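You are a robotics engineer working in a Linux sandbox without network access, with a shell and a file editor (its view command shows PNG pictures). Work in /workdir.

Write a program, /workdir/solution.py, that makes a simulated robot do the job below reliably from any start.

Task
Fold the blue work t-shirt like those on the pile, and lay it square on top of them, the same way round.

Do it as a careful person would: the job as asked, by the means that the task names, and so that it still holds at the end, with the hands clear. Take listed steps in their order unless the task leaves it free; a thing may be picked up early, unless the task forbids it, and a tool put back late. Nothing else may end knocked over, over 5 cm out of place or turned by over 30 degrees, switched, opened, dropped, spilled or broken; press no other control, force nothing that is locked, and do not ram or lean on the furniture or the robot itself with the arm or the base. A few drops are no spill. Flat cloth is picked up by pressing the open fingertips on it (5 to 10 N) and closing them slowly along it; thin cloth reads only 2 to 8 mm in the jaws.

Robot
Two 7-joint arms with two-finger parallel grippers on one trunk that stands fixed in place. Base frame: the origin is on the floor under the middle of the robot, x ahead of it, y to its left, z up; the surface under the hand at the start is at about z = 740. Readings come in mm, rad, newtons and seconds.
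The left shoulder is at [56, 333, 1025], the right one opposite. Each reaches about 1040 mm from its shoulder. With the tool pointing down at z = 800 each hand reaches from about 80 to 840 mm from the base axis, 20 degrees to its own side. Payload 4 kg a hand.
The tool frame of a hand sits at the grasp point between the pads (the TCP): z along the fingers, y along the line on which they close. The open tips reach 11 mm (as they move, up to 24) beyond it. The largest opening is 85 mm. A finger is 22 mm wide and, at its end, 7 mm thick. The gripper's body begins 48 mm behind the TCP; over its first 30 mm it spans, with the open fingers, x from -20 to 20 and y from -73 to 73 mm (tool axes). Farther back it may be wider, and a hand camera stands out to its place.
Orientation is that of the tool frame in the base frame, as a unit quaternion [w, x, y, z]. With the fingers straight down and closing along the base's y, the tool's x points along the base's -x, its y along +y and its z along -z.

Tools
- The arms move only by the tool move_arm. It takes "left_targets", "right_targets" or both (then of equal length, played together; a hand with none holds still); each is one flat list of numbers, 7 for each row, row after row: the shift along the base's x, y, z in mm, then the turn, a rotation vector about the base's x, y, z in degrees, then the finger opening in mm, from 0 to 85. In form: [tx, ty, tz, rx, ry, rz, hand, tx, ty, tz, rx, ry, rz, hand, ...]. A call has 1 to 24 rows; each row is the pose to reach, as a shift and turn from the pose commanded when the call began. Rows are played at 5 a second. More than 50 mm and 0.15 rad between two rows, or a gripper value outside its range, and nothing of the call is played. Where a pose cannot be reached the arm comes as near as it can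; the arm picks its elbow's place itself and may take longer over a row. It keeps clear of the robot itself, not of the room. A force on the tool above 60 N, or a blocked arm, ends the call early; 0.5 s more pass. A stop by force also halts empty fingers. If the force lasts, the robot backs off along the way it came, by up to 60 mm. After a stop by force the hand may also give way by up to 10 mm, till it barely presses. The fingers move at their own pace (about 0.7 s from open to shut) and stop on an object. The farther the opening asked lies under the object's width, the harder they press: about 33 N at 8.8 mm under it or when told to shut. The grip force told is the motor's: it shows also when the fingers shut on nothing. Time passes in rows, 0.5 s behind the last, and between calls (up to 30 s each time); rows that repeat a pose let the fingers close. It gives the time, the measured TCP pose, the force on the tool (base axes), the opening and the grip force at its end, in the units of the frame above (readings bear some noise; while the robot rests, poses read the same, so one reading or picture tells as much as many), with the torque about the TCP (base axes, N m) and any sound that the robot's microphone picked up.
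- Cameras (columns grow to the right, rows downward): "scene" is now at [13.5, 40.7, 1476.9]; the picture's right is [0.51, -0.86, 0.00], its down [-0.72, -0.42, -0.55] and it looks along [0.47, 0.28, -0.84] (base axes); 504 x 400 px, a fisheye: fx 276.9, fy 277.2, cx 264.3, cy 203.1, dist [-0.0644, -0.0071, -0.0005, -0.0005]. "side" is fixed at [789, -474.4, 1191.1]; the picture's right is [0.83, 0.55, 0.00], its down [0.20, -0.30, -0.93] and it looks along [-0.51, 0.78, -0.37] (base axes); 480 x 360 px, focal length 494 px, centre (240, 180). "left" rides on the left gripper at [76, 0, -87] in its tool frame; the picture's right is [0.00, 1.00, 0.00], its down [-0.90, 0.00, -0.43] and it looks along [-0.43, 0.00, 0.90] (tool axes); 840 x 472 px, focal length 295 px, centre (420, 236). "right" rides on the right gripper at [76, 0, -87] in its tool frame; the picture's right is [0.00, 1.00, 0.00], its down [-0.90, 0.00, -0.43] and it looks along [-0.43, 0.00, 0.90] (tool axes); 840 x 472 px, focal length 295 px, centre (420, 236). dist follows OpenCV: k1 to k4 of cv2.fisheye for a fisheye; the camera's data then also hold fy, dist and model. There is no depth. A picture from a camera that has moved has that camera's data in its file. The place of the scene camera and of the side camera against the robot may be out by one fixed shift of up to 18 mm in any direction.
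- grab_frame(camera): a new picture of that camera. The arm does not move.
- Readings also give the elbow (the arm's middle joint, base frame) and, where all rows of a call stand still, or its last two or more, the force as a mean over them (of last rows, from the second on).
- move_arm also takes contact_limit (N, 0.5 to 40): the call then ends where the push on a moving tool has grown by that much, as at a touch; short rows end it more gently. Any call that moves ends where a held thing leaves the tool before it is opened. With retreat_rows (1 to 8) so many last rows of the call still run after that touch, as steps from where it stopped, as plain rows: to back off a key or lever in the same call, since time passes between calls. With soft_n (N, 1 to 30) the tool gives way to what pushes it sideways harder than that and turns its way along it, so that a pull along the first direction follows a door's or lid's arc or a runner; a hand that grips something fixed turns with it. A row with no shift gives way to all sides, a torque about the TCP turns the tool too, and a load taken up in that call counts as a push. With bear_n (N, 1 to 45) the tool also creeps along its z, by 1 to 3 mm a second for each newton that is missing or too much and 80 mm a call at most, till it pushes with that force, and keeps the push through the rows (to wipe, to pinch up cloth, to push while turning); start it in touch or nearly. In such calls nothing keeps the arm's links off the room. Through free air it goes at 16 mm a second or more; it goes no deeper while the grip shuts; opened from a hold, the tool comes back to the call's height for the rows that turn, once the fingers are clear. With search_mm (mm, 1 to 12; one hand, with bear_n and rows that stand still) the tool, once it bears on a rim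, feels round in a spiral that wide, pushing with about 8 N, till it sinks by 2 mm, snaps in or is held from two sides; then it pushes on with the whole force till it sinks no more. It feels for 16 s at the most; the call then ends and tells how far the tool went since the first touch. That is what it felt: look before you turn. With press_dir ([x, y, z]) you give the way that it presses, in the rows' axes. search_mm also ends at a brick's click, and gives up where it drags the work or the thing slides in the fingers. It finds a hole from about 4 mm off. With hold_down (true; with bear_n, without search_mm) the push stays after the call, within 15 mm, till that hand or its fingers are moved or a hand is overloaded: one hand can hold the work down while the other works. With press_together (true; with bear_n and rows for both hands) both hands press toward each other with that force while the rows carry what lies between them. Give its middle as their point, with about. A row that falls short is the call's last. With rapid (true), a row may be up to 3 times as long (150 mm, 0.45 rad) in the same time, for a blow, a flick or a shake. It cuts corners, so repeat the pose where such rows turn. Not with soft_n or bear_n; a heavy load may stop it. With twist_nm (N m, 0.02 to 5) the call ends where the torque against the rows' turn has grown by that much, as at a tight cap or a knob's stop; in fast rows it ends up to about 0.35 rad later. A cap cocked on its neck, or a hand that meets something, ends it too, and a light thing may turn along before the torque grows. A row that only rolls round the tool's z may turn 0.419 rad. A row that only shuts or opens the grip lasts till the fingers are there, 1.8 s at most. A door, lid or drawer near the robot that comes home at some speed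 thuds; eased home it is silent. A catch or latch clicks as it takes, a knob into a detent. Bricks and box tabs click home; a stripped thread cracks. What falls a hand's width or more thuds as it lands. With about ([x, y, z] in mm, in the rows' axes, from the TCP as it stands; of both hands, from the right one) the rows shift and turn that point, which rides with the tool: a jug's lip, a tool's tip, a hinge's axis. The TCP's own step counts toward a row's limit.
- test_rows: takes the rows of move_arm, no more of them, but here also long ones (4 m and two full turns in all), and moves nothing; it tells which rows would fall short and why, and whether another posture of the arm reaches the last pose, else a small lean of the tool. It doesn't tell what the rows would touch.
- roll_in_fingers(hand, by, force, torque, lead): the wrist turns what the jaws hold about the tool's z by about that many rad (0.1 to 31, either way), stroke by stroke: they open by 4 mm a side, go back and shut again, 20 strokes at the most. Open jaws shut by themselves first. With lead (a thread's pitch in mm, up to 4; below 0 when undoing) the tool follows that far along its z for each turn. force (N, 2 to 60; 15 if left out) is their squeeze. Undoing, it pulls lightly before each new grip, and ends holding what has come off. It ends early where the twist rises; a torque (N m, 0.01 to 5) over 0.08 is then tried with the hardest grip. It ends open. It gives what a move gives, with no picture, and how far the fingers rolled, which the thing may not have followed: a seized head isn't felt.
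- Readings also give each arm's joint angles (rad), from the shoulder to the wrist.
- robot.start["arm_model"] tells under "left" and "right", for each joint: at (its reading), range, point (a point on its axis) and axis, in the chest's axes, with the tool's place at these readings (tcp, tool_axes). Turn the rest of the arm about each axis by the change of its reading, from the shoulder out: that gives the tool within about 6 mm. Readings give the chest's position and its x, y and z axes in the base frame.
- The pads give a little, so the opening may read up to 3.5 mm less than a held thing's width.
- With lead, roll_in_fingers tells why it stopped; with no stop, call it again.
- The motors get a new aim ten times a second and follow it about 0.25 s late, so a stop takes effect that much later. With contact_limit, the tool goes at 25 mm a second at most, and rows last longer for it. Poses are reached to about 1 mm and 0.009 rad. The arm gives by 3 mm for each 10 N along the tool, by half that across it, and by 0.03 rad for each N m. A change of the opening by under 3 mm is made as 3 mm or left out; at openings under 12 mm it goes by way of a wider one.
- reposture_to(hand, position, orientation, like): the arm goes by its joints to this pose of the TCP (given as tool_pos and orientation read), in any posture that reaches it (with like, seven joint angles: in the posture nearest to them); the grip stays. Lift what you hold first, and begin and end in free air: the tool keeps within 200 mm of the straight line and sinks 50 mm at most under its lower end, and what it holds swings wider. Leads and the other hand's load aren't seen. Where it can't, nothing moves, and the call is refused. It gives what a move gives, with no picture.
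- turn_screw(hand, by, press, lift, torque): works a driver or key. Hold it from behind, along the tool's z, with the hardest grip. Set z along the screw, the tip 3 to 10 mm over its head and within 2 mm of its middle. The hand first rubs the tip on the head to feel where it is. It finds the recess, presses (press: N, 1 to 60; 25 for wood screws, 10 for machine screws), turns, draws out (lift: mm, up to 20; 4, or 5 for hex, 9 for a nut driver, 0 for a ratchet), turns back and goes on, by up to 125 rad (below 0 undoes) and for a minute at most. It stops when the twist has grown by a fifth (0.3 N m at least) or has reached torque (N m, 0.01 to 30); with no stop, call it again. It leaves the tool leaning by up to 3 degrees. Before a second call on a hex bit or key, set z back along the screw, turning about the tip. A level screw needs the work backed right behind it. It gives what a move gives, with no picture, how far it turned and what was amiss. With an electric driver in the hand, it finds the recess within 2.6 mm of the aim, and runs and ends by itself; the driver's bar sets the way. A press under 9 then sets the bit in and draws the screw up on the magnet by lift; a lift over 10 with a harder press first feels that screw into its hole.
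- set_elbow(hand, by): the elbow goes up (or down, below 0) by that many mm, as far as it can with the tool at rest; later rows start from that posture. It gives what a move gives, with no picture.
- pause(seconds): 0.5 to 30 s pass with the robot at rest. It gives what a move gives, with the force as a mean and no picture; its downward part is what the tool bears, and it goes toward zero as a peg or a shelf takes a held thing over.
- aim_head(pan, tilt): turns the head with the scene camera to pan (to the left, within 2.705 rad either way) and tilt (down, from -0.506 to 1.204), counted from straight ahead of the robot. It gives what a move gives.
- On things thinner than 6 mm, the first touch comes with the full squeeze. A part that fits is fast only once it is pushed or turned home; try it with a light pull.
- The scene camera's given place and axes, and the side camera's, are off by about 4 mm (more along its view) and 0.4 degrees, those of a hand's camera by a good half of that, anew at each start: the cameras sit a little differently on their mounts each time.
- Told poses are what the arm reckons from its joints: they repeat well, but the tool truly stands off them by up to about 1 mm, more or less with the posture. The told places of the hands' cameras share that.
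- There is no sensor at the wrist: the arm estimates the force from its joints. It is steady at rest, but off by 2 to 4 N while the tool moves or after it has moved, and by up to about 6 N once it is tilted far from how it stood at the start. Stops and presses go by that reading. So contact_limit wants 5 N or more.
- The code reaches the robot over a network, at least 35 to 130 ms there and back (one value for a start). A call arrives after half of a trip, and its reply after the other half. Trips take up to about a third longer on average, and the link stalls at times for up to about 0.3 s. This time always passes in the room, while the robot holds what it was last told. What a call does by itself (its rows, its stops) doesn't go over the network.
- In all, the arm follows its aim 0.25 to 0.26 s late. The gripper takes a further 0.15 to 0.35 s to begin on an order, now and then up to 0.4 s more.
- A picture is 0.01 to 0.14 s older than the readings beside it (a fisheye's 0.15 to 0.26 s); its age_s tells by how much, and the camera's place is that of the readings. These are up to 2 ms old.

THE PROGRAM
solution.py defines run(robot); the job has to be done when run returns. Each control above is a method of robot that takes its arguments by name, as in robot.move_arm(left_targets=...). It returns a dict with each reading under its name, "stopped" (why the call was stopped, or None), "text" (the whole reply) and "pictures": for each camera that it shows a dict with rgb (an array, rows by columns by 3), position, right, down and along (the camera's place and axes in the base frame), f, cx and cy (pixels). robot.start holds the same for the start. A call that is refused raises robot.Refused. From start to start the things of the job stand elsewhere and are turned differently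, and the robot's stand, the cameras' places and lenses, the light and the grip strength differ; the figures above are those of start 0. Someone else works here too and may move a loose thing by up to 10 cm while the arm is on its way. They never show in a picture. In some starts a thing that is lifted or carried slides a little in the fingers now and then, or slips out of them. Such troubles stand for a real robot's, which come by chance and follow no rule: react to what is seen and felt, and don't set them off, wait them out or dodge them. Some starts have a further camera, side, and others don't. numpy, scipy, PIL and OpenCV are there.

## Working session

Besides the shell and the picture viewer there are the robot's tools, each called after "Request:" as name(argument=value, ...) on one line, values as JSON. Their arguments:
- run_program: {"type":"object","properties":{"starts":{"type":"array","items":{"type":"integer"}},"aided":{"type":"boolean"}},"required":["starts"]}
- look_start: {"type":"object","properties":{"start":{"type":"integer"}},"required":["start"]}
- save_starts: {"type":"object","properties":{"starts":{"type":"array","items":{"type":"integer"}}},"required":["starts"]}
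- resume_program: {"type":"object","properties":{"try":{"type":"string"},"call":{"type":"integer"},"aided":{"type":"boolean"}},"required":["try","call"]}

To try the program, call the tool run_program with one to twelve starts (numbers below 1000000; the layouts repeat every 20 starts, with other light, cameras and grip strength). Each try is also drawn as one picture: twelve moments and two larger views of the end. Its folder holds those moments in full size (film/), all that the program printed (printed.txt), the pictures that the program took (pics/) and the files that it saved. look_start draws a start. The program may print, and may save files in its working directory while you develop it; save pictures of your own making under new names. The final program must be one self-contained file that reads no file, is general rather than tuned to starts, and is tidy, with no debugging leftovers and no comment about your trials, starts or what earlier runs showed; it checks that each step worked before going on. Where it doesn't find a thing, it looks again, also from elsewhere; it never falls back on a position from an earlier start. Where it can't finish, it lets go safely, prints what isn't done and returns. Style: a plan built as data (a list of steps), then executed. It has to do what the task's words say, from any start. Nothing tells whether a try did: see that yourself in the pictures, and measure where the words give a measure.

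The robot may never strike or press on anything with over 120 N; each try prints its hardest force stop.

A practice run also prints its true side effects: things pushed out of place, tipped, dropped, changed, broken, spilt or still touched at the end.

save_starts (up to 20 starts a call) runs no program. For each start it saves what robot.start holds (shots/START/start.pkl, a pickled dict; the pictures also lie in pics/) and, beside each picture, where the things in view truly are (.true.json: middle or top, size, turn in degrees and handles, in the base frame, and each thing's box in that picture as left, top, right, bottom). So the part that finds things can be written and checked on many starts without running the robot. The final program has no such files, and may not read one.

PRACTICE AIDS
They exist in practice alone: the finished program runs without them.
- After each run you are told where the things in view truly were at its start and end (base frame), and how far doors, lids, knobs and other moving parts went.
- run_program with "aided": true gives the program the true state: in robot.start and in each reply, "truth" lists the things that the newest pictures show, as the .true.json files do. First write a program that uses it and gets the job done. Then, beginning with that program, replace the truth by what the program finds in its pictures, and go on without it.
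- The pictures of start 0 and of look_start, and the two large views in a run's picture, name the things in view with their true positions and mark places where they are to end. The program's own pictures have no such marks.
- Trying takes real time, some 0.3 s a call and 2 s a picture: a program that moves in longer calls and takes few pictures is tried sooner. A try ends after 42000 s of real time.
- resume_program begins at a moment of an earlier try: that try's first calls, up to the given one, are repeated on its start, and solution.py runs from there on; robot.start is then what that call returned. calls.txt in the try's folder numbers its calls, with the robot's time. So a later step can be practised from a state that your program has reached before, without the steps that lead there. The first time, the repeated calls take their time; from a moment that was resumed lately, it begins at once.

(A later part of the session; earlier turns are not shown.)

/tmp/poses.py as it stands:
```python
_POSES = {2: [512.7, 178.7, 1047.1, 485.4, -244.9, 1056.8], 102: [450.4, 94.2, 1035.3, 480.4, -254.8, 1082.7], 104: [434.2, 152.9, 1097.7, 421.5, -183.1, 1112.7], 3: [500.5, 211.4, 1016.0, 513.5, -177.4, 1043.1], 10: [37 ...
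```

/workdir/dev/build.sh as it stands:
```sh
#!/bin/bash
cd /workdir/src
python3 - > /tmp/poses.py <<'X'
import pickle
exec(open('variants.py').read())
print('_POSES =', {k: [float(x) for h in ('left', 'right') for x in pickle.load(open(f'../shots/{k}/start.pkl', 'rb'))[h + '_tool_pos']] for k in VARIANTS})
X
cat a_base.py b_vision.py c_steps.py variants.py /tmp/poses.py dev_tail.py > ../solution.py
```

```bash
cd /workdir && sed -n 421,900p src/c_steps.py
```

```text
            return
    check_sides(job, 0.1, 0.95, 40)


def fold_in_half(job):
    """Draws the hem taut toward the robot and folds it up below the collar."""
    arms, (frame, length) = job.arms, job.shirt.spine()
    job.heading = frame.angle
    if length > job.pile.length + 60:
        left, right = (np.median(job.shirt.reach(frame.at(np.arange(30, 80, 10.0) - length), side * frame.v))
                       for side in (1, -1))
        middle, half = (left - right) / 2, max((left + right) / 2 - 24, 85)
        job.take_edges({hand: frame.moved(80 - length, middle + side * half, turn=180) for hand, side in SIDE.items()},
                       frame.angle - 90, 52, tilt=5, least=2.4)
        held = np.mean([frame.local(arms.tip(hand))[0] for hand in HANDS])
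        nearest = (NEAREST_X - frame.at(0, middle + np.array([-half, half]))[:, 0].min()) / frame.u[0]
        farthest = next(u for u in np.arange(0, -500, -5.0) if distance("left", frame.at(u, half)) < 1005)
        taut = max(min(held - 100, farthest - hem_travel(job)), nearest)
        job.carry([(frame.moved(taut, middle), job.table + 14)], half, step=28)
        slack = max(np.clip(LENGTH - length, 0, 35) - (held - taut), 0)
        end = min(taut + hem_travel(job) - slack, farthest)
        job.fold_over({hand: frame.at(end, side * half) for hand, side in SIDE.items()}, height=30,
                      brush=22 * frame.u, aside=22 * frame.u)
        job.see_shirt()
    if abs(pack(job).length - job.pile.length) > 60:
        raise Trouble("the folded shirt has not the length of those on the pile")


def pack(job):
    return job.shirt.box(Frame(job.shirt.centre, job.heading))


def pile_shift(job, reach=1005):
    """How far the pile has to come to the left for both hands to reach over its far end."""
    frame, length, _ = job.pile
    return next(shift for shift in np.arange(0, 700, 10.0)
                if distance("left", frame.at(length / 2 + 25, shift + 105)) < reach)


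def turn_round(job):
    """Turns the folded shirt on the table, a quarter at a time, till its collar lies toward the robot."""
    last_y = min(job.right + max(255, pile_shift(job) + 215), job.left - 165)
    y = min(last_y, job.left - 255)
    quarters = [([Frame((job.near + 250, y), -90)], (-115, 90), (95, -90)),
                ([Frame((job.near + 185, at), -180) for at in sorted({y, last_y})], (-115, -90), (95, 90))]
    for goals, left, right in quarters:
        if job.heading > goals[0].angle + 20:
            frame = pack(job).frame
            job.slide({"left": Grip(frame.at(*left), 45), "right": Grip(frame.at(*right), 45)}, [frame] + goals, 40)
            job.heading = goals[0].angle
            job.see_shirt()
            if abs(pack(job).length - job.pile.length) > 60:
                raise Trouble("the shirt has not turned as it should")


def bring_pile_near(job):
    """Looks at the pile again, and pushes it toward the shirt if the left hand cannot reach over it."""
    job.pile = job.see_pile(job.pile.frame, job.pile_top)
    gap = job.pile.frame.local(job.shirt.points)[:, 1].min() - job.pile.width / 2
    shift = min(pile_shift(job), gap - 35)
    if shift > 0:
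        job.pile = job.push_pile(shift + 10)
        job.see_shirt()
    if pile_shift(job, 1060) > 0:
        raise Trouble("the pile is out of reach")


def lay_on_pile(job):
    """Lifts the folded shirt by its fold and lays it on the pile, collar first and face up."""
    arms, (frame, length, width) = job.arms, pack(job)
    fold, half = frame.moved(-length / 2, turn=180), min(width / 2 - 35, 100)
    if ELBOW: arms.unwind("right", arms.at["right"], RIGHT_ELBOW_OUT)
    job.take_edges({hand: fold.moved(-80, side * half) for hand, side in SIDE.items()}, fold.angle - 90, 52, tilt=11, least=5)
    left, right = (fold.local(arms.tip(hand))[0] for hand in HANDS)
    start, skew = fold.moved((left + right) / 2), np.clip((left - right) / 2, -12, 12)
    hang = np.clip(length, job.pile.length - 20, job.pile.length + 30) - 14
    end = job.pile.frame.moved(7 - hang / 2)
    over, top = end.moved(hang + 15), job.pile_top
    job.carry([(start.moved(-10), job.table + 90, 20), (start.moved(-60), job.table + 260, 60),
               (start.moved(-60), top + hang + 34), (over.moved(-10), top + hang + 34), (over, top + hang + 24)],
              half + 2, -90, skew, step=40, rest=3)
    job.carry([(over.moved(-3), top + hang), (end.moved(60), top + 72, 150), (end, top + 15, 180)],
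              half + 2, -90, skew, step=35)
    job.release(HANDS, 40)
    job.shirt, job.pile_top = None, top + 20


def check_pile(job):
    """Makes sure that the shirt lies face up on the pile, with its edges on the pile's."""
    frame, length, width = job.pile
    job.stack = job.see_pile(frame, job.pile_top)
    ends = np.array([[-1, 1, 0, 0], [0, 0, -1, 1]]) / 2
    edges = frame.local(job.stack.frame.at(*(ends * [[job.stack.length], [job.stack.width]])))
    off = np.abs(edges.T * np.abs(2 * ends) - ends * [[length], [width]]).max()
    if off > 25:
        job.faults.append("an edge of the shirt lies %.0f mm off the pile's" % off)
    if (job.view.logo & (np.linalg.norm(GRID - frame.origin, axis=-1) < 130)).sum() * CELL ** 2 < 1000:
        job.faults.append("the shirt's print does not show on top")


def put_pile_back(job):
    for _ in range(3):
        if abs(job.pushed) < 25:
            return
        job.stack = job.push_pile(8 * np.sign(job.pushed) - job.pushed)
    raise Trouble("the pile does not go back to its place")


PLAN = [
    ("find the pile, the shirt and the free table", survey),
    ("open the shirt by its sleeves", open_by_sleeves),
    ("lay it out face down", lay_face_down),
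    ("fold in the sleeves", fold_sleeves),
    ("bring the hem on to the table", slide_up),
    ("fold in the lower sides", fold_lower_sides),
    ("draw the side seams straight", draw_in_seams),
    ("tuck in what sticks out", tuck_in),
    ("fold it in half", fold_in_half),
    ("turn it round on the table", turn_round),
    ("bring the pile within reach", bring_pile_near),
    ("lay the shirt on the pile", lay_on_pile),
    ("check how it lies", check_pile),
    ("put the pile back in its place", put_pile_back),
]
RETRIES, MOST_SETBACKS = 2, 5


def run(robot):
    job, setbacks, index, upset = Job(robot), Counter(), 0, False
    steps = [step for _, step in PLAN]
    while index < len(PLAN):
        name, step = PLAN[index]
        print("step:", name)
        try:
            if upset and 0 < index <= steps.index(lay_on_pile):
                job.see_shirt()
            step(job)
            index, upset = index + 1, False
        except Trouble as trouble:
            print("trouble:", trouble)
            setbacks[name] += 1
            job.let_go()
            if setbacks[name] > RETRIES or sum(setbacks.values()) > MOST_SETBACKS:
                break
            index, upset = steps.index(trouble.back_to or step), True
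    left_over = job.faults + [name for name, _ in PLAN[index:]]
    print("not done: " + "; ".join(left_over) if left_over else "done")
```

```bash
cd /workdir && ls shots | tr '\n' ' ' && bash dev/build.sh && time python3 dev/ghost.py 2 102 104 3 10 7 && ls -la solution.py
```

```text
0 1 10 100 101 102 104 11 115 119 12 13 14 15 16 17 18 19 2 3 4 5 6 60 62 63 64 65 68 7 8 80 81 82 84 9 95 99 done
done
done
done
done
done
    landing   [955.  10.] -4 629
    close fold_in_half  121
    close lay_on_pile  124
    landing   [955.   5.] -4 629
    close fold_in_half  122
    close lay_on_pile  124
    landing   [955.  10.] -4 629
    close draw_in_seams  133
    close fold_in_half  123
    close lay_on_pile  124
    landing   [956.   5.] -4 629
    close fold_in_half  131
    close lay_on_pile  124
    landing   [916.  19.] -3 616
    pile bring_pile_near  [ 481. -243.]
    close lay_on_pile  135
    pile put_pile_back  [ 481. -342.]
    landing   [945.  20.] -3 629
    pile bring_pile_near  [ 481. -234.]
    close lay_on_pile  132
    pile put_pile_back  [ 481. -343.]
-rw-r--r-- 1 agent agent 578218 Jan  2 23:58 solution.py
real	0m54.372s
user	0m53.874s
sys	0m3.051s
```

Request:
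run_program(starts=[2,102,104,3,10,7], aided=true)

```text
start 2: the program ran to its end; ended at 275 s after 96 calls; force stops 0; side effects: none; picture: runs/029_start2/film.png
truly, at the start (base frame, mm): blue work t-shirt middle [539.0, -83.0, 777.0], its own corners (two of the hem, then the upper outer ends) [[453.0, -147.0, 742.0], [525.0, -53.0, 742.0], [421.0, 4.0, 741.0], [506.0, -150.0, 741.0]], the middle of its top edge [617.0, 43.0, 742.0], 14% lying open; pot brush middle [684.0, 355.0, 802.0], turned -90.0 degrees; brush pot middle [586.0, 345.0, 765.0], turned -90.0 degrees; brush block middle [684.0, 355.0, 753.0], turned -90.0 degrees; folded blue t-shirt middle [431.0, -502.0, 769.0], turned -89.0 degrees; pot strainer middle [570.0, 441.0, 760.0], turned -90.0 degrees; red towel middle [432.0, 447.0, 767.0], its own corners [[403.0, 468.0, 745.0], [359.0, 345.0, 745.0], [509.0, 403.0, 768.0], [527.0, 565.0, 741.0]], 25% lying open; folded blue t-shirt middle [448.0, -497.0, 749.0], turned -91.0 degrees; steel tray middle [397.0, 437.0, 752.0], turned -90.0 degrees; dust lid middle [658.0, 437.0, 750.0], turned -90.0 degrees; brush pot leaflet middle [841.0, 372.0, 873.0], turned -90.0 degrees; pot funnel middle [570.0, 523.0, 762.0], turned -90.0 degrees
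truly, at the end (base frame, mm): blue work t-shirt middle [539.0, -83.0, 777.0], its own corners (two of the hem, then the upper outer ends) [[453.0, -147.0, 742.0], [525.0, -53.0, 742.0], [421.0, 4.0, 741.0], [506.0, -150.0, 741.0]], the middle of its top edge [617.0, 43.0, 742.0], 14% lying open; red towel middle [432.0, 447.0, 767.0], its own corners [[403.0, 468.0, 745.0], [359.0, 345.0, 745.0], [509.0, 403.0, 768.0], [527.0, 565.0, 741.0]], 25% lying open; pot funnel middle [570.0, 523.0, 762.0], turned -90.0 degrees; steel tray middle [397.0, 437.0, 752.0], turned -90.0 degrees; pot strainer middle [570.0, 441.0, 760.0], turned -90.0 degrees

start 102: the program ran to its end; ended at 266 s after 97 calls; force stops 0; side effects: none; picture: runs/029_start102/film.png
truly, at the start (base frame, mm): blue work t-shirt middle [539.0, -83.0, 777.0], its own corners (two of the hem, then the upper outer ends) [[453.0, -147.0, 742.0], [525.0, -53.0, 742.0], [421.0, 4.0, 741.0], [506.0, -150.0, 741.0]], the middle of its top edge [617.0, 43.0, 742.0], 14% lying open; brush pot middle [586.0, 345.0, 765.0], turned -90.0 degrees; folded blue t-shirt middle [431.0, -502.0, 769.0], turned -89.0 degrees; folded blue t-shirt middle [448.0, -497.0, 749.0], turned -91.0 degrees; pot brush middle [684.0, 355.0, 802.0], turned -90.0 degrees; red towel middle [432.0, 447.0, 767.0], its own corners [[403.0, 468.0, 745.0], [359.0, 345.0, 745.0], [509.0, 403.0, 768.0], [527.0, 565.0, 741.0]], 25% lying open
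truly, at the end (base frame, mm): blue work t-shirt middle [539.0, -83.0, 777.0], its own corners (two of the hem, then the upper outer ends) [[453.0, -147.0, 742.0], [525.0, -53.0, 742.0], [421.0, 4.0, 741.0], [506.0, -150.0, 741.0]], the middle of its top edge [617.0, 43.0, 742.0], 14% lying open; red towel middle [432.0, 447.0, 767.0], its own corners [[403.0, 468.0, 745.0], [359.0, 345.0, 745.0], [509.0, 403.0, 768.0], [527.0, 565.0, 741.0]], 25% lying open; pot funnel middle [570.0, 523.0, 762.0], turned -90.0 degrees; steel tray middle [397.0, 437.0, 752.0], turned -90.0 degrees; pot strainer middle [570.0, 441.0, 760.0], turned -90.0 degrees

start 104: the program ran to its end; ended at 272 s after 98 calls; force stops 0; side effects: none; picture: runs/029_start104/film.png
truly, at the start (base frame, mm): blue work t-shirt middle [431.0, -21.0, 777.0], its own corners (two of the hem, then the upper outer ends) [[344.0, -82.0, 742.0], [418.0, 11.0, 742.0], [317.0, 70.0, 741.0], [397.0, -86.0, 741.0]], the middle of its top edge [513.0, 103.0, 742.0], 14% lying open; pot brush middle [634.0, 405.0, 802.0], turned -90.0 degrees; brush pot middle [536.0, 395.0, 765.0], turned -90.0 degrees; folded blue t-shirt middle [381.0, -452.0, 769.0], turned -89.0 degrees; folded blue t-shirt middle [398.0, -447.0, 749.0], turned -91.0 degrees
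truly, at the end (base frame, mm): blue work t-shirt middle [431.0, -21.0, 777.0], its own corners (two of the hem, then the upper outer ends) [[344.0, -82.0, 742.0], [418.0, 11.0, 742.0], [317.0, 70.0, 741.0], [397.0, -86.0, 741.0]], the middle of its top edge [513.0, 103.0, 742.0], 14% lying open; red towel middle [383.0, 497.0, 767.0], its own corners [[353.0, 518.0, 745.0], [309.0, 395.0, 745.0], [459.0, 453.0, 768.0], [477.0, 614.0, 741.0]], 25% lying open; pot funnel middle [520.0, 573.0, 762.0], turned -90.0 degrees; steel tray middle [347.0, 487.0, 752.0], turned -90.0 degrees; pot strainer middle [520.0, 491.0, 760.0], turned -90.0 degrees; pot brush middle [634.0, 405.0, 802.0], turned -90.0 degrees; dust lid middle [608.0, 487.0, 750.0], turned -90.0 degrees; brush pot middle [536.0, 395.0, 765.0], turned -90.0 degrees

start 3: the program ran to its end; ended at 271 s after 99 calls; force stops 0; side effects: none; picture: runs/029_start3/film.png
truly, at the start (base frame, mm): blue work t-shirt middle [559.0, -32.0, 777.0], its own corners (two of the hem, then the upper outer ends) [[462.0, -76.0, 742.0], [552.0, 1.0, 742.0], [463.0, 78.0, 741.0], [512.0, -91.0, 741.0]], the middle of its top edge [663.0, 74.0, 742.0], 14% lying open; brush pot middle [636.0, 395.0, 765.0], turned -90.0 degrees; pot brush middle [734.0, 405.0, 802.0], turned -90.0 degrees; red towel middle [483.0, 497.0, 767.0], its own corners [[453.0, 518.0, 745.0], [409.0, 395.0, 745.0], [559.0, 453.0, 768.0], [577.0, 614.0, 741.0]], 25% lying open; folded blue t-shirt middle [481.0, -452.0, 769.0], turned -89.0 degrees; steel tray middle [447.0, 487.0, 752.0], turned -90.0 degrees; pot strainer middle [620.0, 491.0, 760.0], turned -90.0 degrees; folded blue t-shirt middle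 [498.0, -447.0, 749.0], turned -91.0 degrees; brush block middle [734.0, 405.0, 753.0], turned -90.0 degrees; dust lid middle [708.0, 487.0, 750.0], turned -90.0 degrees
truly, at the end (base frame, mm): blue work t-shirt middle [559.0, -32.0, 777.0], its own corners (two of the hem, then the upper outer ends) [[462.0, -76.0, 742.0], [552.0, 1.0, 742.0], [463.0, 78.0, 741.0], [512.0, -91.0, 741.0]], the middle of its top edge [663.0, 74.0, 742.0], 14% lying open; red towel middle [483.0, 497.0, 767.0], its own corners [[453.0, 518.0, 745.0], [409.0, 395.0, 745.0], [559.0, 453.0, 768.0], [577.0, 614.0, 741.0]], 25% lying open; steel tray middle [447.0, 487.0, 752.0], turned -90.0 degrees; pot funnel middle [620.0, 573.0, 762.0], turned -90.0 degrees; pot strainer middle [620.0, 491.0, 760.0], turned -90.0 degrees

start 10: the program ran to its end; ended at 329 s after 121 calls; force stops 0; side effects: none; picture: runs/029_start10/film.png
truly, at the start (base frame, mm): blue work t-shirt middle [555.0, -187.0, 777.0], its own corners (two of the hem, then the upper outer ends) [[448.0, -188.0, 742.0], [561.0, -154.0, 742.0], [511.0, -47.0, 741.0], [489.0, -222.0, 741.0]], the middle of its top edge [692.0, -131.0, 742.0], 14% lying open; folded blue t-shirt middle [481.0, -652.0, 769.0], turned -89.0 degrees; red towel middle [482.0, 297.0, 767.0], its own corners [[453.0, 318.0, 745.0], [409.0, 195.0, 745.0], [559.0, 253.0, 768.0], [577.0, 415.0, 741.0]], 25% lying open; steel tray middle [447.0, 287.0, 752.0], turned -90.0 degrees; folded blue t-shirt middle [498.0, -647.0, 749.0], turned -91.0 degrees; brush pot middle [636.0, 195.0, 765.0], turned -90.0 degrees
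truly, at the end (base frame, mm): blue work t-shirt middle [555.0, -187.0, 777.0], its own corners (two of the hem, then the upper outer ends) [[448.0, -188.0, 742.0], [561.0, -154.0, 742.0], [511.0, -47.0, 741.0], [489.0, -222.0, 741.0]], the middle of its top edge [692.0, -131.0, 742.0], 14% lying open

start 7: the program ran to its end; ended at 345 s after 123 calls; force stops 0; side effects: none; picture: runs/029_start7/film.png
truly, at the start (base frame, mm): blue work t-shirt middle [539.0, -268.0, 777.0], its own corners (two of the hem, then the upper outer ends) [[459.0, -338.0, 742.0], [523.0, -239.0, 742.0], [416.0, -190.0, 741.0], [512.0, -337.0, 741.0]], the middle of its top edge [608.0, -137.0, 742.0], 14% lying open; folded blue t-shirt middle [431.0, -702.0, 769.0], turned -89.0 degrees; folded blue t-shirt middle [448.0, -697.0, 749.0], turned -91.0 degrees; brush pot middle [586.0, 145.0, 765.0], turned -90.0 degrees; pot brush middle [684.0, 155.0, 802.0], turned -90.0 degrees
truly, at the end (base frame, mm): blue work t-shirt middle [539.0, -268.0, 777.0], its own corners (two of the hem, then the upper outer ends) [[459.0, -338.0, 742.0], [523.0, -239.0, 742.0], [416.0, -190.0, 741.0], [512.0, -337.0, 741.0]], the middle of its top edge [608.0, -137.0, 742.0], 14% lying open
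```

```bash
cd /workdir && for k in 2 102 104 3 10 7; do echo "== $k"; grep -E "lay_on_pile|MISS|short|REFUSED|unwind" runs/029_start$k/log.txt | sed -E 's/J \[[^]]*\]//g' | cut -c1-230; done
```

```text
== 2
76 lay_on_pile.set_down t 241  | l [603, 0, 875]  | r [603, -200, 875]  GAP 199 hands 199 relbow [325, -256, 1343] 
77 lay_on_pile.set_down t 243  | l [603, 0, 875]  | r [603, -200, 875]  GAP 200 hands 200 relbow [371, -256, 1298] 
78 lay_on_pile.carry t 245  | l [583, 2, 875]  | r [583, -202, 875]  GAP 204 hands 204 relbow [311, -257, 1354] 
78 lay_on_pile.carry t 247  | l [553, 2, 967]  | r [553, -202, 967]  GAP 204 hands 204 relbow [261, -272, 1390] 
78 lay_on_pile.carry t 248  | l [543, 2, 1069]  | r [543, -202, 1069]  GAP 204 hands 204 relbow [238, -277, 1403] 
78 lay_on_pile.carry t 249  | l [543, 2, 1172]  | r [543, -202, 1172]  GAP 251 hands 222 relbow [228, -282, 1408] 
78 lay_on_pile.carry t 251  | l [565, -107, 1172]  | r [565, -311, 1172]  GAP 285 hands 238 relbow [237, -317, 1407] 
78 lay_on_pile.carry t 252  | l [586, -216, 1172]  | r [586, -420, 1172]  GAP 296 hands 258 relbow [258, -355, 1395] 
78 lay_on_pile.carry t 253  | l [607, -326, 1172]  | r [607, -530, 1172]  GAP 295 hands 274 relbow [273, -398, 1381] 
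78 lay_on_pile.carry t 254  | l [632, -400, 1162]  | r [632, -604, 1162]  GAP 301 hands 281 relbow [279, -423, 1372] 
79 lay_on_pile.carry t 256  | l [632, -400, 1162]  | r [632, -604, 1162]  GAP 299 hands 280 relbow [279, -422, 1372] 
80 lay_on_pile.carry t 258  | l [575, -400, 1088]  | r [575, -604, 1088]  GAP 274 hands 286 relbow [302, -444, 1349] 
80 lay_on_pile.carry t 260  | l [498, -400, 1017]  | r [498, -604, 1017]  GAP 262 hands 272 relbow [244, -423, 1392] 
80 lay_on_pile.carry t 261  | l [421, -400, 946]  | r [421, -604, 946]  GAP 237 hands 255 relbow [206, -416, 1410] 
80 lay_on_pile.carry t 263  | l [344, -400, 875]  | r [344, -604, 875]  GAP 201 hands 240 relbow [187, -428, 1414] 
80 lay_on_pile.carry t 265  | l [278, -400, 813]  | r [278, -604, 813]  GAP 204 hands 234 relbow [186, -457, 1406] 
80 lay_on_pile.carry t 266  | l [258, -400, 800]  | r [258, -604, 800]  GAP 207 hands 233 relbow [181, -466, 1404] 
81 lay_on_pile.release t 267  | l [258, -400, 914]  | r [258, -604, 914]  GAP 203 hands 242 relbow [121, -394, 1436] 
== 102
77 lay_on_pile.set_down t 233  | l [603, 0, 875]  | r [603, -200, 875]  GAP 201 hands 201 relbow [324, -251, 1343] 
78 lay_on_pile.set_down t 235  | l [603, 0, 875]  | r [603, -200, 875]  GAP 201 hands 201 relbow [370, -251, 1298] 
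79 lay_on_pile.carry t 236  | l [583, 2, 875]  | r [583, -202, 875]  GAP 205 hands 205 relbow [309, -252, 1355] 
79 lay_on_pile.carry t 238  | l [553, 2, 967]  | r [553, -202, 967]  GAP 205 hands 205 relbow [259, -263, 1390] 
79 lay_on_pile.carry t 240  | l [543, 2, 1069]  | r [543, -202, 1069]  GAP 206 hands 205 relbow [235, -271, 1403] 
79 lay_on_pile.carry t 241  | l [543, 2, 1172]  | r [543, -202, 1172]  GAP 251 hands 222 relbow [225, -276, 1408] 
79 lay_on_pile.carry t 243  | l [565, -107, 1172]  | r [565, -311, 1172]  GAP 283 hands 239 relbow [237, -311, 1406] 
79 lay_on_pile.carry t 244  | l [586, -216, 1172]  | r [586, -420, 1172]  GAP 292 hands 257 relbow [257, -348, 1396] 
79 lay_on_pile.carry t 245  | l [608, -326, 1172]  | r [608, -530, 1172]  GAP 290 hands 273 relbow [275, -393, 1381] 
79 lay_on_pile.carry t 247  | l [632, -400, 1162]  | r [632, -604, 1162]  GAP 297 hands 281 relbow [280, -417, 1373] 
80 lay_on_pile.carry t 249  | l [632, -400, 1162]  | r [632, -604, 1162]  GAP 297 hands 281 relbow [279, -417, 1373] 
81 lay_on_pile.carry t 250  | l [576, -400, 1088]  | r [576, -604, 1088]  GAP 270 hands 286 relbow [305, -441, 1348] 
81 lay_on_pile.carry t 252  | l [498, -400, 1017]  | r [498, -604, 1017]  GAP 259 hands 271 relbow [245, -421, 1392] 
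81 lay_on_pile.carry t 253  | l [421, -400, 946]  | r [421, -604, 946]  GAP 234 hands 256 relbow [207, -414, 1410] 
81 lay_on_pile.carry t 254  | l [344, -400, 875]  | r [344, -604, 875]  GAP 197 hands 242 relbow [191, -424, 1414] 
81 lay_on_pile.carry t 256  | l [278, -400, 813]  | r [278, -604, 813]  GAP 202 hands 235 relbow [190, -453, 1406] 
81 lay_on_pile.carry t 258  | l [258, -400, 800]  | r [258, -604, 800]  GAP 206 hands 234 relbow [186, -463, 1403] 
82 lay_on_pile.release t 259  | l [258, -400, 914]  | r [258, -604, 914]  GAP 200 hands 243 relbow [125, -392, 1436] 
== 104
77 lay_on_pile.set_down t 234  | l [551, 50, 875]  | r [551, -150, 875]  GAP 187 hands 199 relbow [262, -42, 1257] 
78 lay_on_pile.set_down t 235  | l [551, 50, 875]  | r [551, -150, 875]  GAP 193 hands 199 relbow [313, -67, 1235] 
79 lay_on_pile.carry t 236  | l [531, 52, 875]  | r [531, -152, 875]  GAP 190 hands 203 relbow [244, -39, 1267] 
79 lay_on_pile.carry t 238  | l [501, 52, 967]  | r [501, -152, 967]  GAP 195 hands 204 relbow [201, -58, 1314] 
79 lay_on_pile.carry t 239  | l [491, 52, 1068]  | r [491, -152, 1068]  GAP 201 hands 204 relbow [187, -89, 1346] 
79 lay_on_pile.carry t 241  | l [491, 52, 1168]  | r [491, -152, 1168]  GAP 220 hands 210 relbow [188, -142, 1379] 
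79 lay_on_pile.carry t 243  | l [513, -58, 1168]  | r [513, -262, 1168]  GAP 227 hands 223 relbow [223, -183, 1384] 
79 lay_on_pile.carry t 244  | l [534, -167, 1168]  | r [534, -371, 1168]  GAP 223 hands 243 relbow [261, -234, 1382] 
79 lay_on_pile.carry t 246  | l [556, -277, 1168]  | r [556, -481, 1168]  GAP 206 hands 264 relbow [302, -295, 1367] 
79 lay_on_pile.carry t 248  | l [580, -350, 1158]  | r [580, -554, 1158]  GAP 206 hands 277 relbow [328, -349, 1349] 
80 lay_on_pile.carry t 250  | l [580, -350, 1158]  | r [580, -554, 1158]  GAP 206 hands 277 relbow [328, -349, 1349] 
81 lay_on_pile.carry t 252  | l [526, -350, 1086]  | r [526, -554, 1086]  GAP 165 hands 269 relbow [320, -323, 1356] 
81 lay_on_pile.carry t 253  | l [449, -350, 1016]  | r [449, -554, 1016]  GAP 143 hands 251 relbow [275, -293, 1385] 
81 lay_on_pile.carry t 254  | l [373, -350, 945]  | r [373, -554, 945]  GAP 144 hands 234 relbow [248, -292, 1399] 
81 lay_on_pile.carry t 256  | l [296, -350, 875]  | r [296, -554, 875]  GAP 149 hands 222 relbow [245, -315, 1403] 
81 lay_on_pile.carry t 257  | l [231, -350, 813]  | r [231, -554, 813]  GAP 181 hands 220 relbow [253, -368, 1397] 
81 lay_on_pile.carry t 258  | l [210, -350, 800]  | r [210, -554, 800]  GAP 185 hands 224 relbow [262, -392, 1389] 
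82 lay_on_pile.release t 259  | l [210, -350, 914]  | r [210, -554, 914]  GAP 181 hands 228 relbow [143, -313, 1437] 
unwind right
== 3
78 lay_on_pile.set_down t 233  | l [652, 50, 875]  | r [652, -150, 875]  GAP 198 hands 200 relbow [345, -86, 1215] 
79 lay_on_pile.set_down t 235  | l [652, 50, 875]  | r [652, -150, 875]  GAP 215 hands 206 relbow [402, -141, 1180] 
80 lay_on_pile.carry t 236  | l [632, 52, 875]  | r [632, -152, 875]  GAP 201 hands 205 relbow [329, -76, 1225] 
80 lay_on_pile.carry t 238  | l [602, 52, 967]  | r [602, -152, 967]  GAP 202 hands 205 relbow [299, -88, 1273] 
80 lay_on_pile.carry t 239  | l [592, 52, 1068]  | r [592, -152, 1068]  GAP 208 hands 206 relbow [295, -121, 1304] 
80 lay_on_pile.carry t 240  | l [592, 52, 1168]  | r [592, -152, 1168]  GAP 254 hands 224 relbow [272, -161, 1347] 
80 lay_on_pile.carry t 242  | l [613, -57, 1168]  | r [613, -261, 1168]  GAP 260 hands 238 relbow [300, -207, 1348] 
80 lay_on_pile.carry t 244  | l [635, -167, 1168]  | r [635, -371, 1168]  GAP 253 hands 253 relbow [326, -260, 1343] 
80 lay_on_pile.carry t 245  | l [656, -276, 1168]  | r [656, -480, 1168]  GAP 247 hands 267 relbow [334, -308, 1343] 
80 lay_on_pile.carry t 247  | l [681, -350, 1158]  | r [681, -554, 1158]  GAP 245 hands 276 relbow [349, -343, 1331] 
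81 lay_on_pile.carry t 248  | l [681, -350, 1158]  | r [681, -554, 1158]  GAP 244 hands 276 relbow [349, -343, 1330] 
82 lay_on_pile.carry t 249  | l [624, -350, 1085]  | r [624, -554, 1085]  GAP 208 hands 277 relbow [372, -359, 1305] 
82 lay_on_pile.carry t 251  | l [548, -350, 1014]  | r [548, -554, 1014]  GAP 141 hands 266 relbow [360, -307, 1319] 
82 lay_on_pile.carry t 252  | l [472, -350, 944]  | r [472, -554, 944]  GAP 131 hands 249 relbow [330, -285, 1345] 
82 lay_on_pile.carry t 254  | l [396, -350, 874]  | r [396, -554, 874]  GAP 131 hands 232 relbow [322, -288, 1351] 
82 lay_on_pile.carry t 255  | l [331, -350, 813]  | r [331, -554, 813]  GAP 125 hands 219 relbow [327, -317, 1350] 
82 lay_on_pile.carry t 256  | l [311, -350, 800]  | r [311, -554, 800]  GAP 133 hands 218 relbow [326, -331, 1351] 
83 lay_on_pile.release t 258  | l [311, -350, 914]  | r [311, -554, 914]  GAP 119 hands 227 relbow [255, -284, 1395] 
unwind right
== 10
94 lay_on_pile.set_down t 280  | l [651, -90, 875]  | r [651, -290, 875]  GAP 230 hands 211 relbow [359, -302, 1319] 
95 lay_on_pile.set_down t 281  | l [651, -90, 875]  | r [651, -290, 875]  GAP 299 hands 240 relbow [405, -303, 1264] 
96 lay_on_pile.carry t 283  | l [641, -88, 875]  | r [641, -292, 875]  GAP 224 hands 211 relbow [351, -307, 1328] 
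96 lay_on_pile.carry t 284  | l [611, -88, 933]  | r [611, -292, 933]  GAP 229 hands 213 relbow [312, -307, 1361] 
96 lay_on_pile.carry t 285  | l [591, -88, 1035]  | r [591, -292, 1035]  GAP 246 hands 220 relbow [276, -309, 1385] 
96 lay_on_pile.carry t 286  | l [591, -88, 1136]  | r [591, -292, 1136]  GAP 276 hands 234 relbow [275, -311, 1386] 
96 lay_on_pile.carry t 288  | l [607, -160, 1170]  | r [607, -364, 1170]  GAP 298 hands 250 relbow [272, -339, 1388] 
96 lay_on_pile.carry t 290  | l [632, -269, 1170]  | r [632, -473, 1170]  GAP 303 hands 265 relbow [282, -379, 1379] 
96 lay_on_pile.carry t 291  | l [657, -379, 1170]  | r [657, -583, 1170]  GAP 311 hands 278 relbow [280, -416, 1373] 
96 lay_on_pile.carry t 293  | l [681, -442, 1160]  | r [681, -646, 1160]  GAP 328 hands 286 relbow [288, -438, 1362] 
97 lay_on_pile.carry t 294  | l [681, -442, 1160]  | r [681, -646, 1160]  GAP 328 hands 286 relbow [288, -438, 1362] 
98 lay_on_pile.carry t 296  | l [625, -442, 1087]  | r [625, -646, 1087]  GAP 298 hands 289 relbow [304, -457, 1343] 
98 lay_on_pile.carry t 298  | l [546, -442, 1015]  | r [546, -646, 1015]  GAP 273 hands 288 relbow [288, -468, 1350] 
98 lay_on_pile.carry t 299  | l [470, -442, 944]  | r [470, -646, 944]  GAP 251 hands 273 relbow [243, -456, 1382] 
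98 lay_on_pile.carry t 300  | l [394, -442, 875]  | r [394, -646, 874]  GAP 220 hands 258 relbow [219, -462, 1391] 
98 lay_on_pile.carry t 302  | l [329, -442, 823]  | r [329, -646, 813]  GAP 187 hands 248 relbow [210, -485, 1386] 
98 lay_on_pile.carry t 303  | l [309, -442, 796]  | r [309, -646, 800]  GAP 192 hands 247 relbow [205, -492, 1385] 
99 lay_on_pile.release t 305  | l [309, -442, 914]  | r [309, -646, 914]  GAP 186 hands 254 relbow [157, -434, 1421] 
== 7
68 fold_in_half.release t 207  | l [828, -219, 891]  MISS 7 1deg | r [817, -434, 891]  GAP 347 hands 268 relbow [416, -409, 1235] 
96 lay_on_pile.set_down t 292  | l [603, -130, 875]  | r [603, -330, 875]  GAP 193 hands 208 relbow [337, -201, 1314] 
97 lay_on_pile.set_down t 294  | l [603, -130, 875]  | r [603, -330, 875]  GAP 255 hands 228 relbow [382, -218, 1272] 
98 lay_on_pile.carry t 295  | l [593, -128, 875]  | r [593, -332, 875]  GAP 191 hands 207 relbow [330, -202, 1321] 
98 lay_on_pile.carry t 297  | l [563, -128, 933]  | r [563, -332, 933]  GAP 196 hands 210 relbow [290, -208, 1356] 
98 lay_on_pile.carry t 299  | l [543, -128, 1035]  | r [543, -332, 1035]  GAP 213 hands 218 relbow [248, -221, 1385] 
98 lay_on_pile.carry t 300  | l [543, -128, 1138]  | r [543, -332, 1138]  GAP 239 hands 234 relbow [253, -243, 1388] 
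98 lay_on_pile.carry t 302  | l [560, -201, 1172]  | r [560, -405, 1172]  GAP 248 hands 252 relbow [265, -280, 1389] 
98 lay_on_pile.carry t 303  | l [584, -311, 1172]  | r [584, -515, 1172]  GAP 236 hands 271 relbow [304, -341, 1367] 
98 lay_on_pile.carry t 304  | l [609, -422, 1172]  | r [609, -626, 1172]  GAP 234 hands 283 relbow [309, -387, 1359] 
98 lay_on_pile.carry t 306  | l [633, -482, 1162]  | r [633, -686, 1162]  GAP 248 hands 289 relbow [319, -406, 1348] 
99 lay_on_pile.carry t 308  | l [633, -482, 1162]  | r [633, -686, 1162]  GAP 247 hands 289 relbow [319, -406, 1348] 
100 lay_on_pile.carry t 309  | l [576, -482, 1088]  | r [576, -686, 1088]  GAP 217 hands 296 relbow [336, -434, 1325] 
100 lay_on_pile.carry t 311  | l [498, -482, 1016]  | r [498, -686, 1016]  GAP 173 hands 292 relbow [335, -418, 1331] 
100 lay_on_pile.carry t 312  | l [421, -482, 945]  | r [421, -686, 945]  GAP 147 hands 278 relbow [312, -401, 1354] 
100 lay_on_pile.carry t 314  | l [345, -482, 875]  | r [345, -686, 875]  GAP 121 hands 265 relbow [302, -414, 1359] 
100 lay_on_pile.carry t 316  | l [279, -482, 830]  | r [279, -686, 813]  GAP 128 hands 259 relbow [295, -450, 1353] 
100 lay_on_pile.carry t 316  | l [259, -482, 802]  | r [259, -686, 800]  GAP 143 hands 258 relbow [289, -463, 1352] 
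101 lay_on_pile.release t 319  | l [259, -482, 914]  | r [259, -686, 914]  GAP 121 hands 266 relbow [247, -409, 1394] 
```

```bash
cd /workdir && for k in 2 102 104 3 10 7; do echo "== $k"; grep -n -B7 -A1 -m1 "lay_on_pile" runs/029_start$k/log.txt | sed -E 's/\| l [^|]*\|/|/' | cut -c1-230; done; echo; grep -n "lay_on_pile" -A12 runs/028_start102/log.txt | cut -c1-400 | head -60
```

```text
== 2
68-69 turn_round.set_down t 220  | r [590, -194, 875] J [-0.1, 0.8, -0.6, 1.3, 0.5, 1.2, 0.2] GAP 276 hands 277 relbow [353, -362, 1325] 
69-70 turn_round.slide t 224  | r [340, -189, 875] J [0.2, 0.3, -0.3, 2.1, 0.1, 0.8, -1.4] GAP 276 hands 276 relbow [163, -317, 1433] 
70-71 turn_round.slide t 226  | r [340, -189, 875] J [0.2, 0.3, -0.3, 2.1, 0.1, 0.8, -1.4] GAP 277 hands 277 relbow [163, -318, 1433] 
71-72 turn_round.take_pictures t 230  | r [378, -86, 1203] J [0.3, 0.2, -0.5, 1.1, 0.2, 1.7, -0.8] GAP 609 hands 694 relbow [123, -314, 1441] 
72-73 turn_round.take_pictures t 231  | r [476, -86, 1237] J [0.4, 0.2, -0.5, 1.1, 0.4, 1.5, -0.8] GAP 609 hands 690 relbow [125, -312, 1440] 
73-74 bring_pile_near.take_pictures t 235  | r [378, -502, 1203] J [-0.6, 0.0, -0.0, 1.3, -0.1, 1.7, 0.6] GAP 660 hands 1109 relbow [66, -341, 1445] 
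74-75 bring_pile_near.take_pictures t 236  | r [476, -502, 1237] J [-0.6, 0.0, -0.0, 1.3, -0.3, 1.4, 0.6] GAP 660 hands 1107 relbow [66, -341, 1445] 
75:76 lay_on_pile.set_down t 241  | r [603, -200, 875] J [0.3, 0.7, 0.1, 1.3, -0.1, 1.1, -1.8] GAP 199 hands 199 relbow [325, -256, 1343] 
76-77 lay_on_pile.set_down t 243  | r [603, -200, 875] J [0.2, 0.9, 0.1, 1.0, -0.1, 1.4, -1.7] GAP 200 hands 200 relbow [371, -256, 1298] 
== 102
68-69 turn_round.set_down t 208  | r [590, -194, 875] J [-0.1, 0.8, -0.7, 1.3, 0.5, 1.2, 0.2] GAP 275 hands 276 relbow [354, -368, 1324] 
69-70 turn_round.slide t 212  | r [340, -189, 875] J [0.2, 0.3, -0.4, 2.1, 0.1, 0.8, -1.4] GAP 278 hands 277 relbow [162, -320, 1433] 
70-71 turn_round.slide t 213  | r [340, -189, 875] J [0.2, 0.3, -0.4, 2.1, 0.1, 0.8, -1.4] GAP 276 hands 276 relbow [163, -320, 1433] 
71-72 turn_round.take_pictures t 217  | r [378, -85, 1203] J [0.3, 0.2, -0.6, 1.1, 0.2, 1.7, -0.8] GAP 608 hands 690 relbow [128, -317, 1440] 
72-73 turn_round.take_pictures t 218  | r [476, -85, 1237] J [0.3, 0.2, -0.6, 1.1, 0.5, 1.5, -0.8] GAP 608 hands 689 relbow [127, -315, 1440] 
73-74 bring_pile_near.take_pictures t 222  | r [378, -502, 1203] J [-0.6, 0.0, -0.0, 1.3, -0.1, 1.7, 0.6] GAP 660 hands 1108 relbow [64, -340, 1445] 
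74-75 bring_pile_near.take_pictures t 224  | r [476, -502, 1237] J [-0.6, 0.0, -0.0, 1.3, -0.3, 1.4, 0.6] GAP 660 hands 1107 relbow [65, -340, 1445] 
75:77 lay_on_pile.set_down t 233  | r [603, -200, 875] J [0.3, 0.7, 0.1, 1.3, -0.1, 1.1, -1.7] GAP 201 hands 201 relbow [324, -251, 1343] 
76-78 lay_on_pile.set_down t 235  | r [603, -200, 875] J [0.3, 0.9, 0.1, 1.0, -0.1, 1.4, -1.7] GAP 201 hands 201 relbow [370, -251, 1298] 
== 104
68-69 turn_round.set_down t 210  | r [540, -144, 875] J [0.1, 0.7, -0.5, 1.5, 0.3, 1.1, 0.2] GAP 279 hands 277 relbow [321, -314, 1354] 
69-70 turn_round.slide t 214  | r [290, -139, 875] J [0.5, 0.2, -0.2, 2.2, 0.1, 0.7, -1.5] GAP 280 hands 279 relbow [138, -292, 1437] 
70-71 turn_round.slide t 215  | r [290, -139, 875] J [0.5, 0.2, -0.2, 2.2, 0.1, 0.7, -1.5] GAP 279 hands 278 relbow [139, -292, 1436] 
71-72 turn_round.take_pictures t 219  | r [378, -35, 1203] J [0.6, 0.2, -0.3, 1.0, 0.2, 1.8, -0.9] GAP 542 hands 643 relbow [142, -280, 1434] 
72-73 turn_round.take_pictures t 220  | r [476, -35, 1237] J [0.6, 0.2, -0.3, 1.0, 0.4, 1.6, -0.8] GAP 542 hands 642 relbow [142, -276, 1434] 
73-74 bring_pile_near.take_pictures t 224  | r [378, -452, 1203] J [-0.3, -0.0, 0.2, 1.3, -0.1, 1.7, 0.4] GAP 660 hands 1059 relbow [42, -331, 1445] 
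74-75 bring_pile_near.take_pictures t 226  | r [476, -452, 1237] J [-0.3, -0.0, 0.2, 1.3, -0.2, 1.4, 0.4] GAP 660 hands 1058 relbow [44, -331, 1445] 
75:77 lay_on_pile.set_down t 234  | r [551, -150, 875] J [1.0, 1.0, 1.3, 1.5, -0.9, 1.4, -1.2] GAP 187 hands 199 relbow [262, -42, 1257] 
76-78 lay_on_pile.set_down t 235  | r [551, -150, 875] J [0.8, 1.0, 1.2, 1.2, -0.9, 1.7, -1.3] GAP 193 hands 199 relbow [313, -67, 1235] 
== 3
69-70 turn_round.set_down t 208  | r [640, -145, 875] J [0.1, 0.9, -0.6, 1.0, 0.5, 1.3, 0.2] GAP 276 hands 277 relbow [390, -316, 1286] 
70-71 turn_round.slide t 213  | r [391, -139, 875] J [0.3, 0.4, -0.3, 1.9, 0.1, 0.8, -1.4] GAP 279 hands 278 relbow [208, -289, 1417] 
71-72 turn_round.slide t 214  | r [391, -139, 875] J [0.3, 0.4, -0.3, 1.9, 0.1, 0.8, -1.4] GAP 279 hands 277 relbow [209, -289, 1416] 
72-73 turn_round.take_pictures t 218  | r [378, -35, 1203] J [0.5, 0.3, -0.5, 1.0, 0.3, 1.8, -0.9] GAP 551 hands 643 relbow [153, -284, 1433] 
73-74 turn_round.take_pictures t 219  | r [476, -35, 1237] J [0.5, 0.3, -0.4, 1.0, 0.5, 1.6, -0.9] GAP 550 hands 642 relbow [152, -282, 1433] 
74-75 bring_pile_near.take_pictures t 223  | r [378, -452, 1203] J [-0.4, -0.0, 0.0, 1.3, -0.1, 1.7, 0.4] GAP 660 hands 1058 relbow [43, -328, 1445] 
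75-76 bring_pile_near.take_pictures t 225  | r [476, -452, 1237] J [-0.4, -0.0, 0.0, 1.3, -0.2, 1.4, 0.4] GAP 660 hands 1060 relbow [44, -329, 1445] 
76:78 lay_on_pile.set_down t 233  | r [652, -150, 875] J [0.7, 1.1, 1.2, 1.0, -1.0, 1.6, -1.3] GAP 198 hands 200 relbow [345, -86, 1215] 
77-79 lay_on_pile.set_down t 235  | r [652, -150, 875] J [0.5, 1.2, 1.2, 0.6, -1.0, 1.8, -1.5] GAP 215 hands 206 relbow [402, -141, 1180] 
== 10
85-86 bring_pile_near.touch_down t 257  | r [481, -814, 800] J [-1.1, 1.3, -0.8, 0.5, 0.6, 1.7, -0.8] GAP 660 hands 1487 relbow [246, -691, 1135] 
86-87 bring_pile_near.push_pile t 259  | r [481, -692, 800] J [-1.2, 1.1, -0.9, 1.1, 0.6, 1.3, -1.1] GAP 660 hands 1367 relbow [199, -678, 1217] 
87-88 bring_pile_near.push_pile t 261  | r [481, -702, 849] J [-1.1, 0.9, -0.8, 1.3, 0.7, 1.2, -1.3] GAP 660 hands 1311 relbow [192, -631, 1288] 
88-89 bring_pile_near.take_pictures t 264  | r [378, -542, 1203] J [-1.6, 0.5, -1.7, 1.2, 0.5, 1.8, 0.1] GAP 660 hands 1148 relbow [34, -516, 1402] 
89-90 bring_pile_near.take_pictures t 265  | r [476, -542, 1237] J [-1.6, 0.5, -1.8, 1.2, 0.5, 1.5, 0.1] GAP 660 hands 1147 relbow [38, -530, 1395] 
90-91 bring_pile_near.take_pictures t 268  | r [378, -182, 1203] J [-0.8, 0.1, -1.5, 1.3, 0.2, 1.7, -0.6] GAP 660 hands 789 relbow [83, -373, 1443] 
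91-92 bring_pile_near.take_pictures t 270  | r [476, -182, 1237] J [-0.8, 0.1, -1.5, 1.3, 0.4, 1.5, -0.6] GAP 660 hands 789 relbow [83, -370, 1443] 
92:94 lay_on_pile.set_down t 280  | r [651, -290, 875] J [0.1, 0.8, 0.1, 1.1, -0.1, 1.2, -1.6] GAP 230 hands 211 relbow [359, -302, 1319] 
93-95 lay_on_pile.set_down t 281  | r [651, -290, 875] J [0.1, 1.0, 0.1, 0.8, -0.1, 1.6, -1.6] GAP 299 hands 240 relbow [405, -303, 1264] 
== 7
87-88 bring_pile_near.touch_down t 266  | r [431, -865, 800] J [-1.0, 1.2, 0.0, 0.5, -0.1, 1.6, -0.5] GAP 660 hands 1527 relbow [263, -670, 1167] 
88-89 bring_pile_near.push_pile t 269  | r [431, -733, 800] J [-0.9, 0.9, -0.0, 1.1, -0.1, 1.3, -0.6] GAP 660 hands 1405 relbow [257, -606, 1274] 
89-90 bring_pile_near.push_pile t 271  | r [431, -743, 849] J [-0.8, 0.7, 0.0, 1.4, -0.0, 1.0, -0.7] GAP 660 hands 1350 relbow [247, -541, 1337] 
90-91 bring_pile_near.take_pictures t 275  | r [378, -582, 1203] J [-1.0, 0.2, -0.3, 1.1, -0.1, 1.7, 0.7] GAP 660 hands 1190 relbow [89, -387, 1441] 
91-92 bring_pile_near.take_pictures t 276  | r [476, -582, 1237] J [-1.0, 0.2, -0.3, 1.1, -0.3, 1.5, 0.7] GAP 660 hands 1190 relbow [88, -387, 1441] 
92-93 bring_pile_near.take_pictures t 280  | r [378, -226, 1203] J [-0.4, -0.0, -0.7, 1.3, 0.0, 1.7, -0.3] GAP 660 hands 834 relbow [36, -328, 1445] 
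93-94 bring_pile_near.take_pictures t 282  | r [476, -226, 1237] J [-0.4, -0.0, -0.7, 1.3, 0.1, 1.4, -0.3] GAP 660 hands 833 relbow [35, -328, 1445] 
94:96 lay_on_pile.set_down t 292  | r [603, -330, 875] J [0.5, 0.8, 0.9, 1.4, -0.6, 1.2, -1.1] GAP 193 hands 208 relbow [337, -201, 1314] 
95-97 lay_on_pile.set_down t 294  | r [603, -330, 875] J [0.4, 0.9, 0.8, 1.1, -0.6, 1.5, -1.2] GAP 255 hands 228 relbow [382, -218, 1272] 

119:137 [lay_on_pile.take_edges] real 5929 t 276.1  | l [591, -16, 751] lean 11 F [-1.8, 0.7, 7.3] w 7.6 g 27.6 | r [587, -203, 753] lean 11 F [-1.0, 0.3, 6.6] w 8.8 g 21.0
120:138 [lay_on_pile.carry] real 6208 t 281.5  | l [620, -408, 1149] lean 61 F [1.7, -0.3, -0.6] w 6.9 g 25.3 | r [626, -599, 1138] lean 15 F [1.3, 1.4, -1.2] w 7.6 g 17.1
121:140 [lay_on_pile.carry] real 6257 t 282.5  | l [620, -408, 1149] lean 61 F [1.8, -0.7, -1.0] w 6.9 g 24.4 | r [626, -599, 1138] lean 15 F [1.4, 1.4, -1.6] w 7.6 g 17.3
122:142 [lay_on_pile.carry] real 6416 t 285.5  | l [350, -413, 880] lean 21 F [0.7, 0.7, -0.7] w 6.9 g 25.3 | r [353, -604, 864] lean 0 F [1.5, 1.0, 0.8] w 7.6 g 17.6 left hand out of reach, approached as far as the arm can: row 12 (row 12: the arm would meet the other arm; short by 15.0 mm and 0.017 rad)
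123-trouble: an arm did not get through (130 mm short)
124-143 [run.let_go] real 6469 t 286.5  | l [351, -414, 797] lean 19 F [-0.3, 1.6, 5.9] w 6.9 g 24.2 | r [353, -605, 795] lean 0 F [2.9, 1.5, 8.1] w 7.6 g 17.4
125-144 [run.let_go] real 6596 t 288.8  | l [350, -414, 799] lean 18 F [0.4, 0.6, -1.0] w 39.6 g 0.0 | r [352, -605, 797] lean 0 F [0.3, 0.1, 0.0] w 39.6 g 0.0
126-145 [run.let_go] real 6643 t 289.9  | l [350, -413, 861] lean 20 F [0.2, 1.2, -1.1] w 39.6 g 0.0 | r [353, -604, 861] lean 0 F [1.6, 1.6, -0.3] w 39.6 g 0.0
127-step: lay the shirt on the pile
128-146 [see_shirt.take_pictures] real 6673 t 296.0  | l [388, 562, 1090] lean 0 F [-0.2, 1.1, -0.3] w 39.6 g 0.0 | r [377, -115, 1189] lean 8 F [0.5, -0.5, 0.0] w 81.6 g 0.1
129-147 [see_shirt.take_pictures] real 6675 t 298.0  | l [388, 606, 1100] lean 0 F [1.1, 0.0, -1.2] w 39.6 g 0.1 | r [378, -93, 1203] lean 10 F [2.0, 0.3, -1.5] w 85.3 g 0.0
130-149 [see_shirt.take_pictures] real 6677 t 299.2  | r [476, -94, 1238] lean 28 F [-0.1, 2.0, -3.2] w 85.3 g 0.0
131-     truth {'centre': [458, -500, 797], 'top_z': 841, 'own_corners': [[516, -466, 781], [555, -597, 790], [534, -680, 780], [520, -477, 790]], 'neck': [608, -490, 781]} 0.3 pic 150
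132-151 [see_shirt.take_pictures] real 6680 t 301.9  | l [389, 606, 1100] lean 0 F [-0.4, 0.7, 0.0] w 39.6 g 0.1 | r [377, -293, 1203] lean 10 F [1.4, 2.3, 0.3] w 85.3 g 0.1 J [2.0, 0.3, 2.3, 1.4, -0.2, 1.7, 0.3]
133-152 [take_pictures.unwind] real 6687 t 309.0  | r [378, -294, 1203] lean 10 F [1.3, 1.0, -2.5] w 85.3 g 0.1
134-154 [see_shirt.take_pictures] real 6689 t 310.2  | r [476, -294, 1237] lean 28 F [1.1, 2.5, -2.1] w 85.3 g 0.1
```

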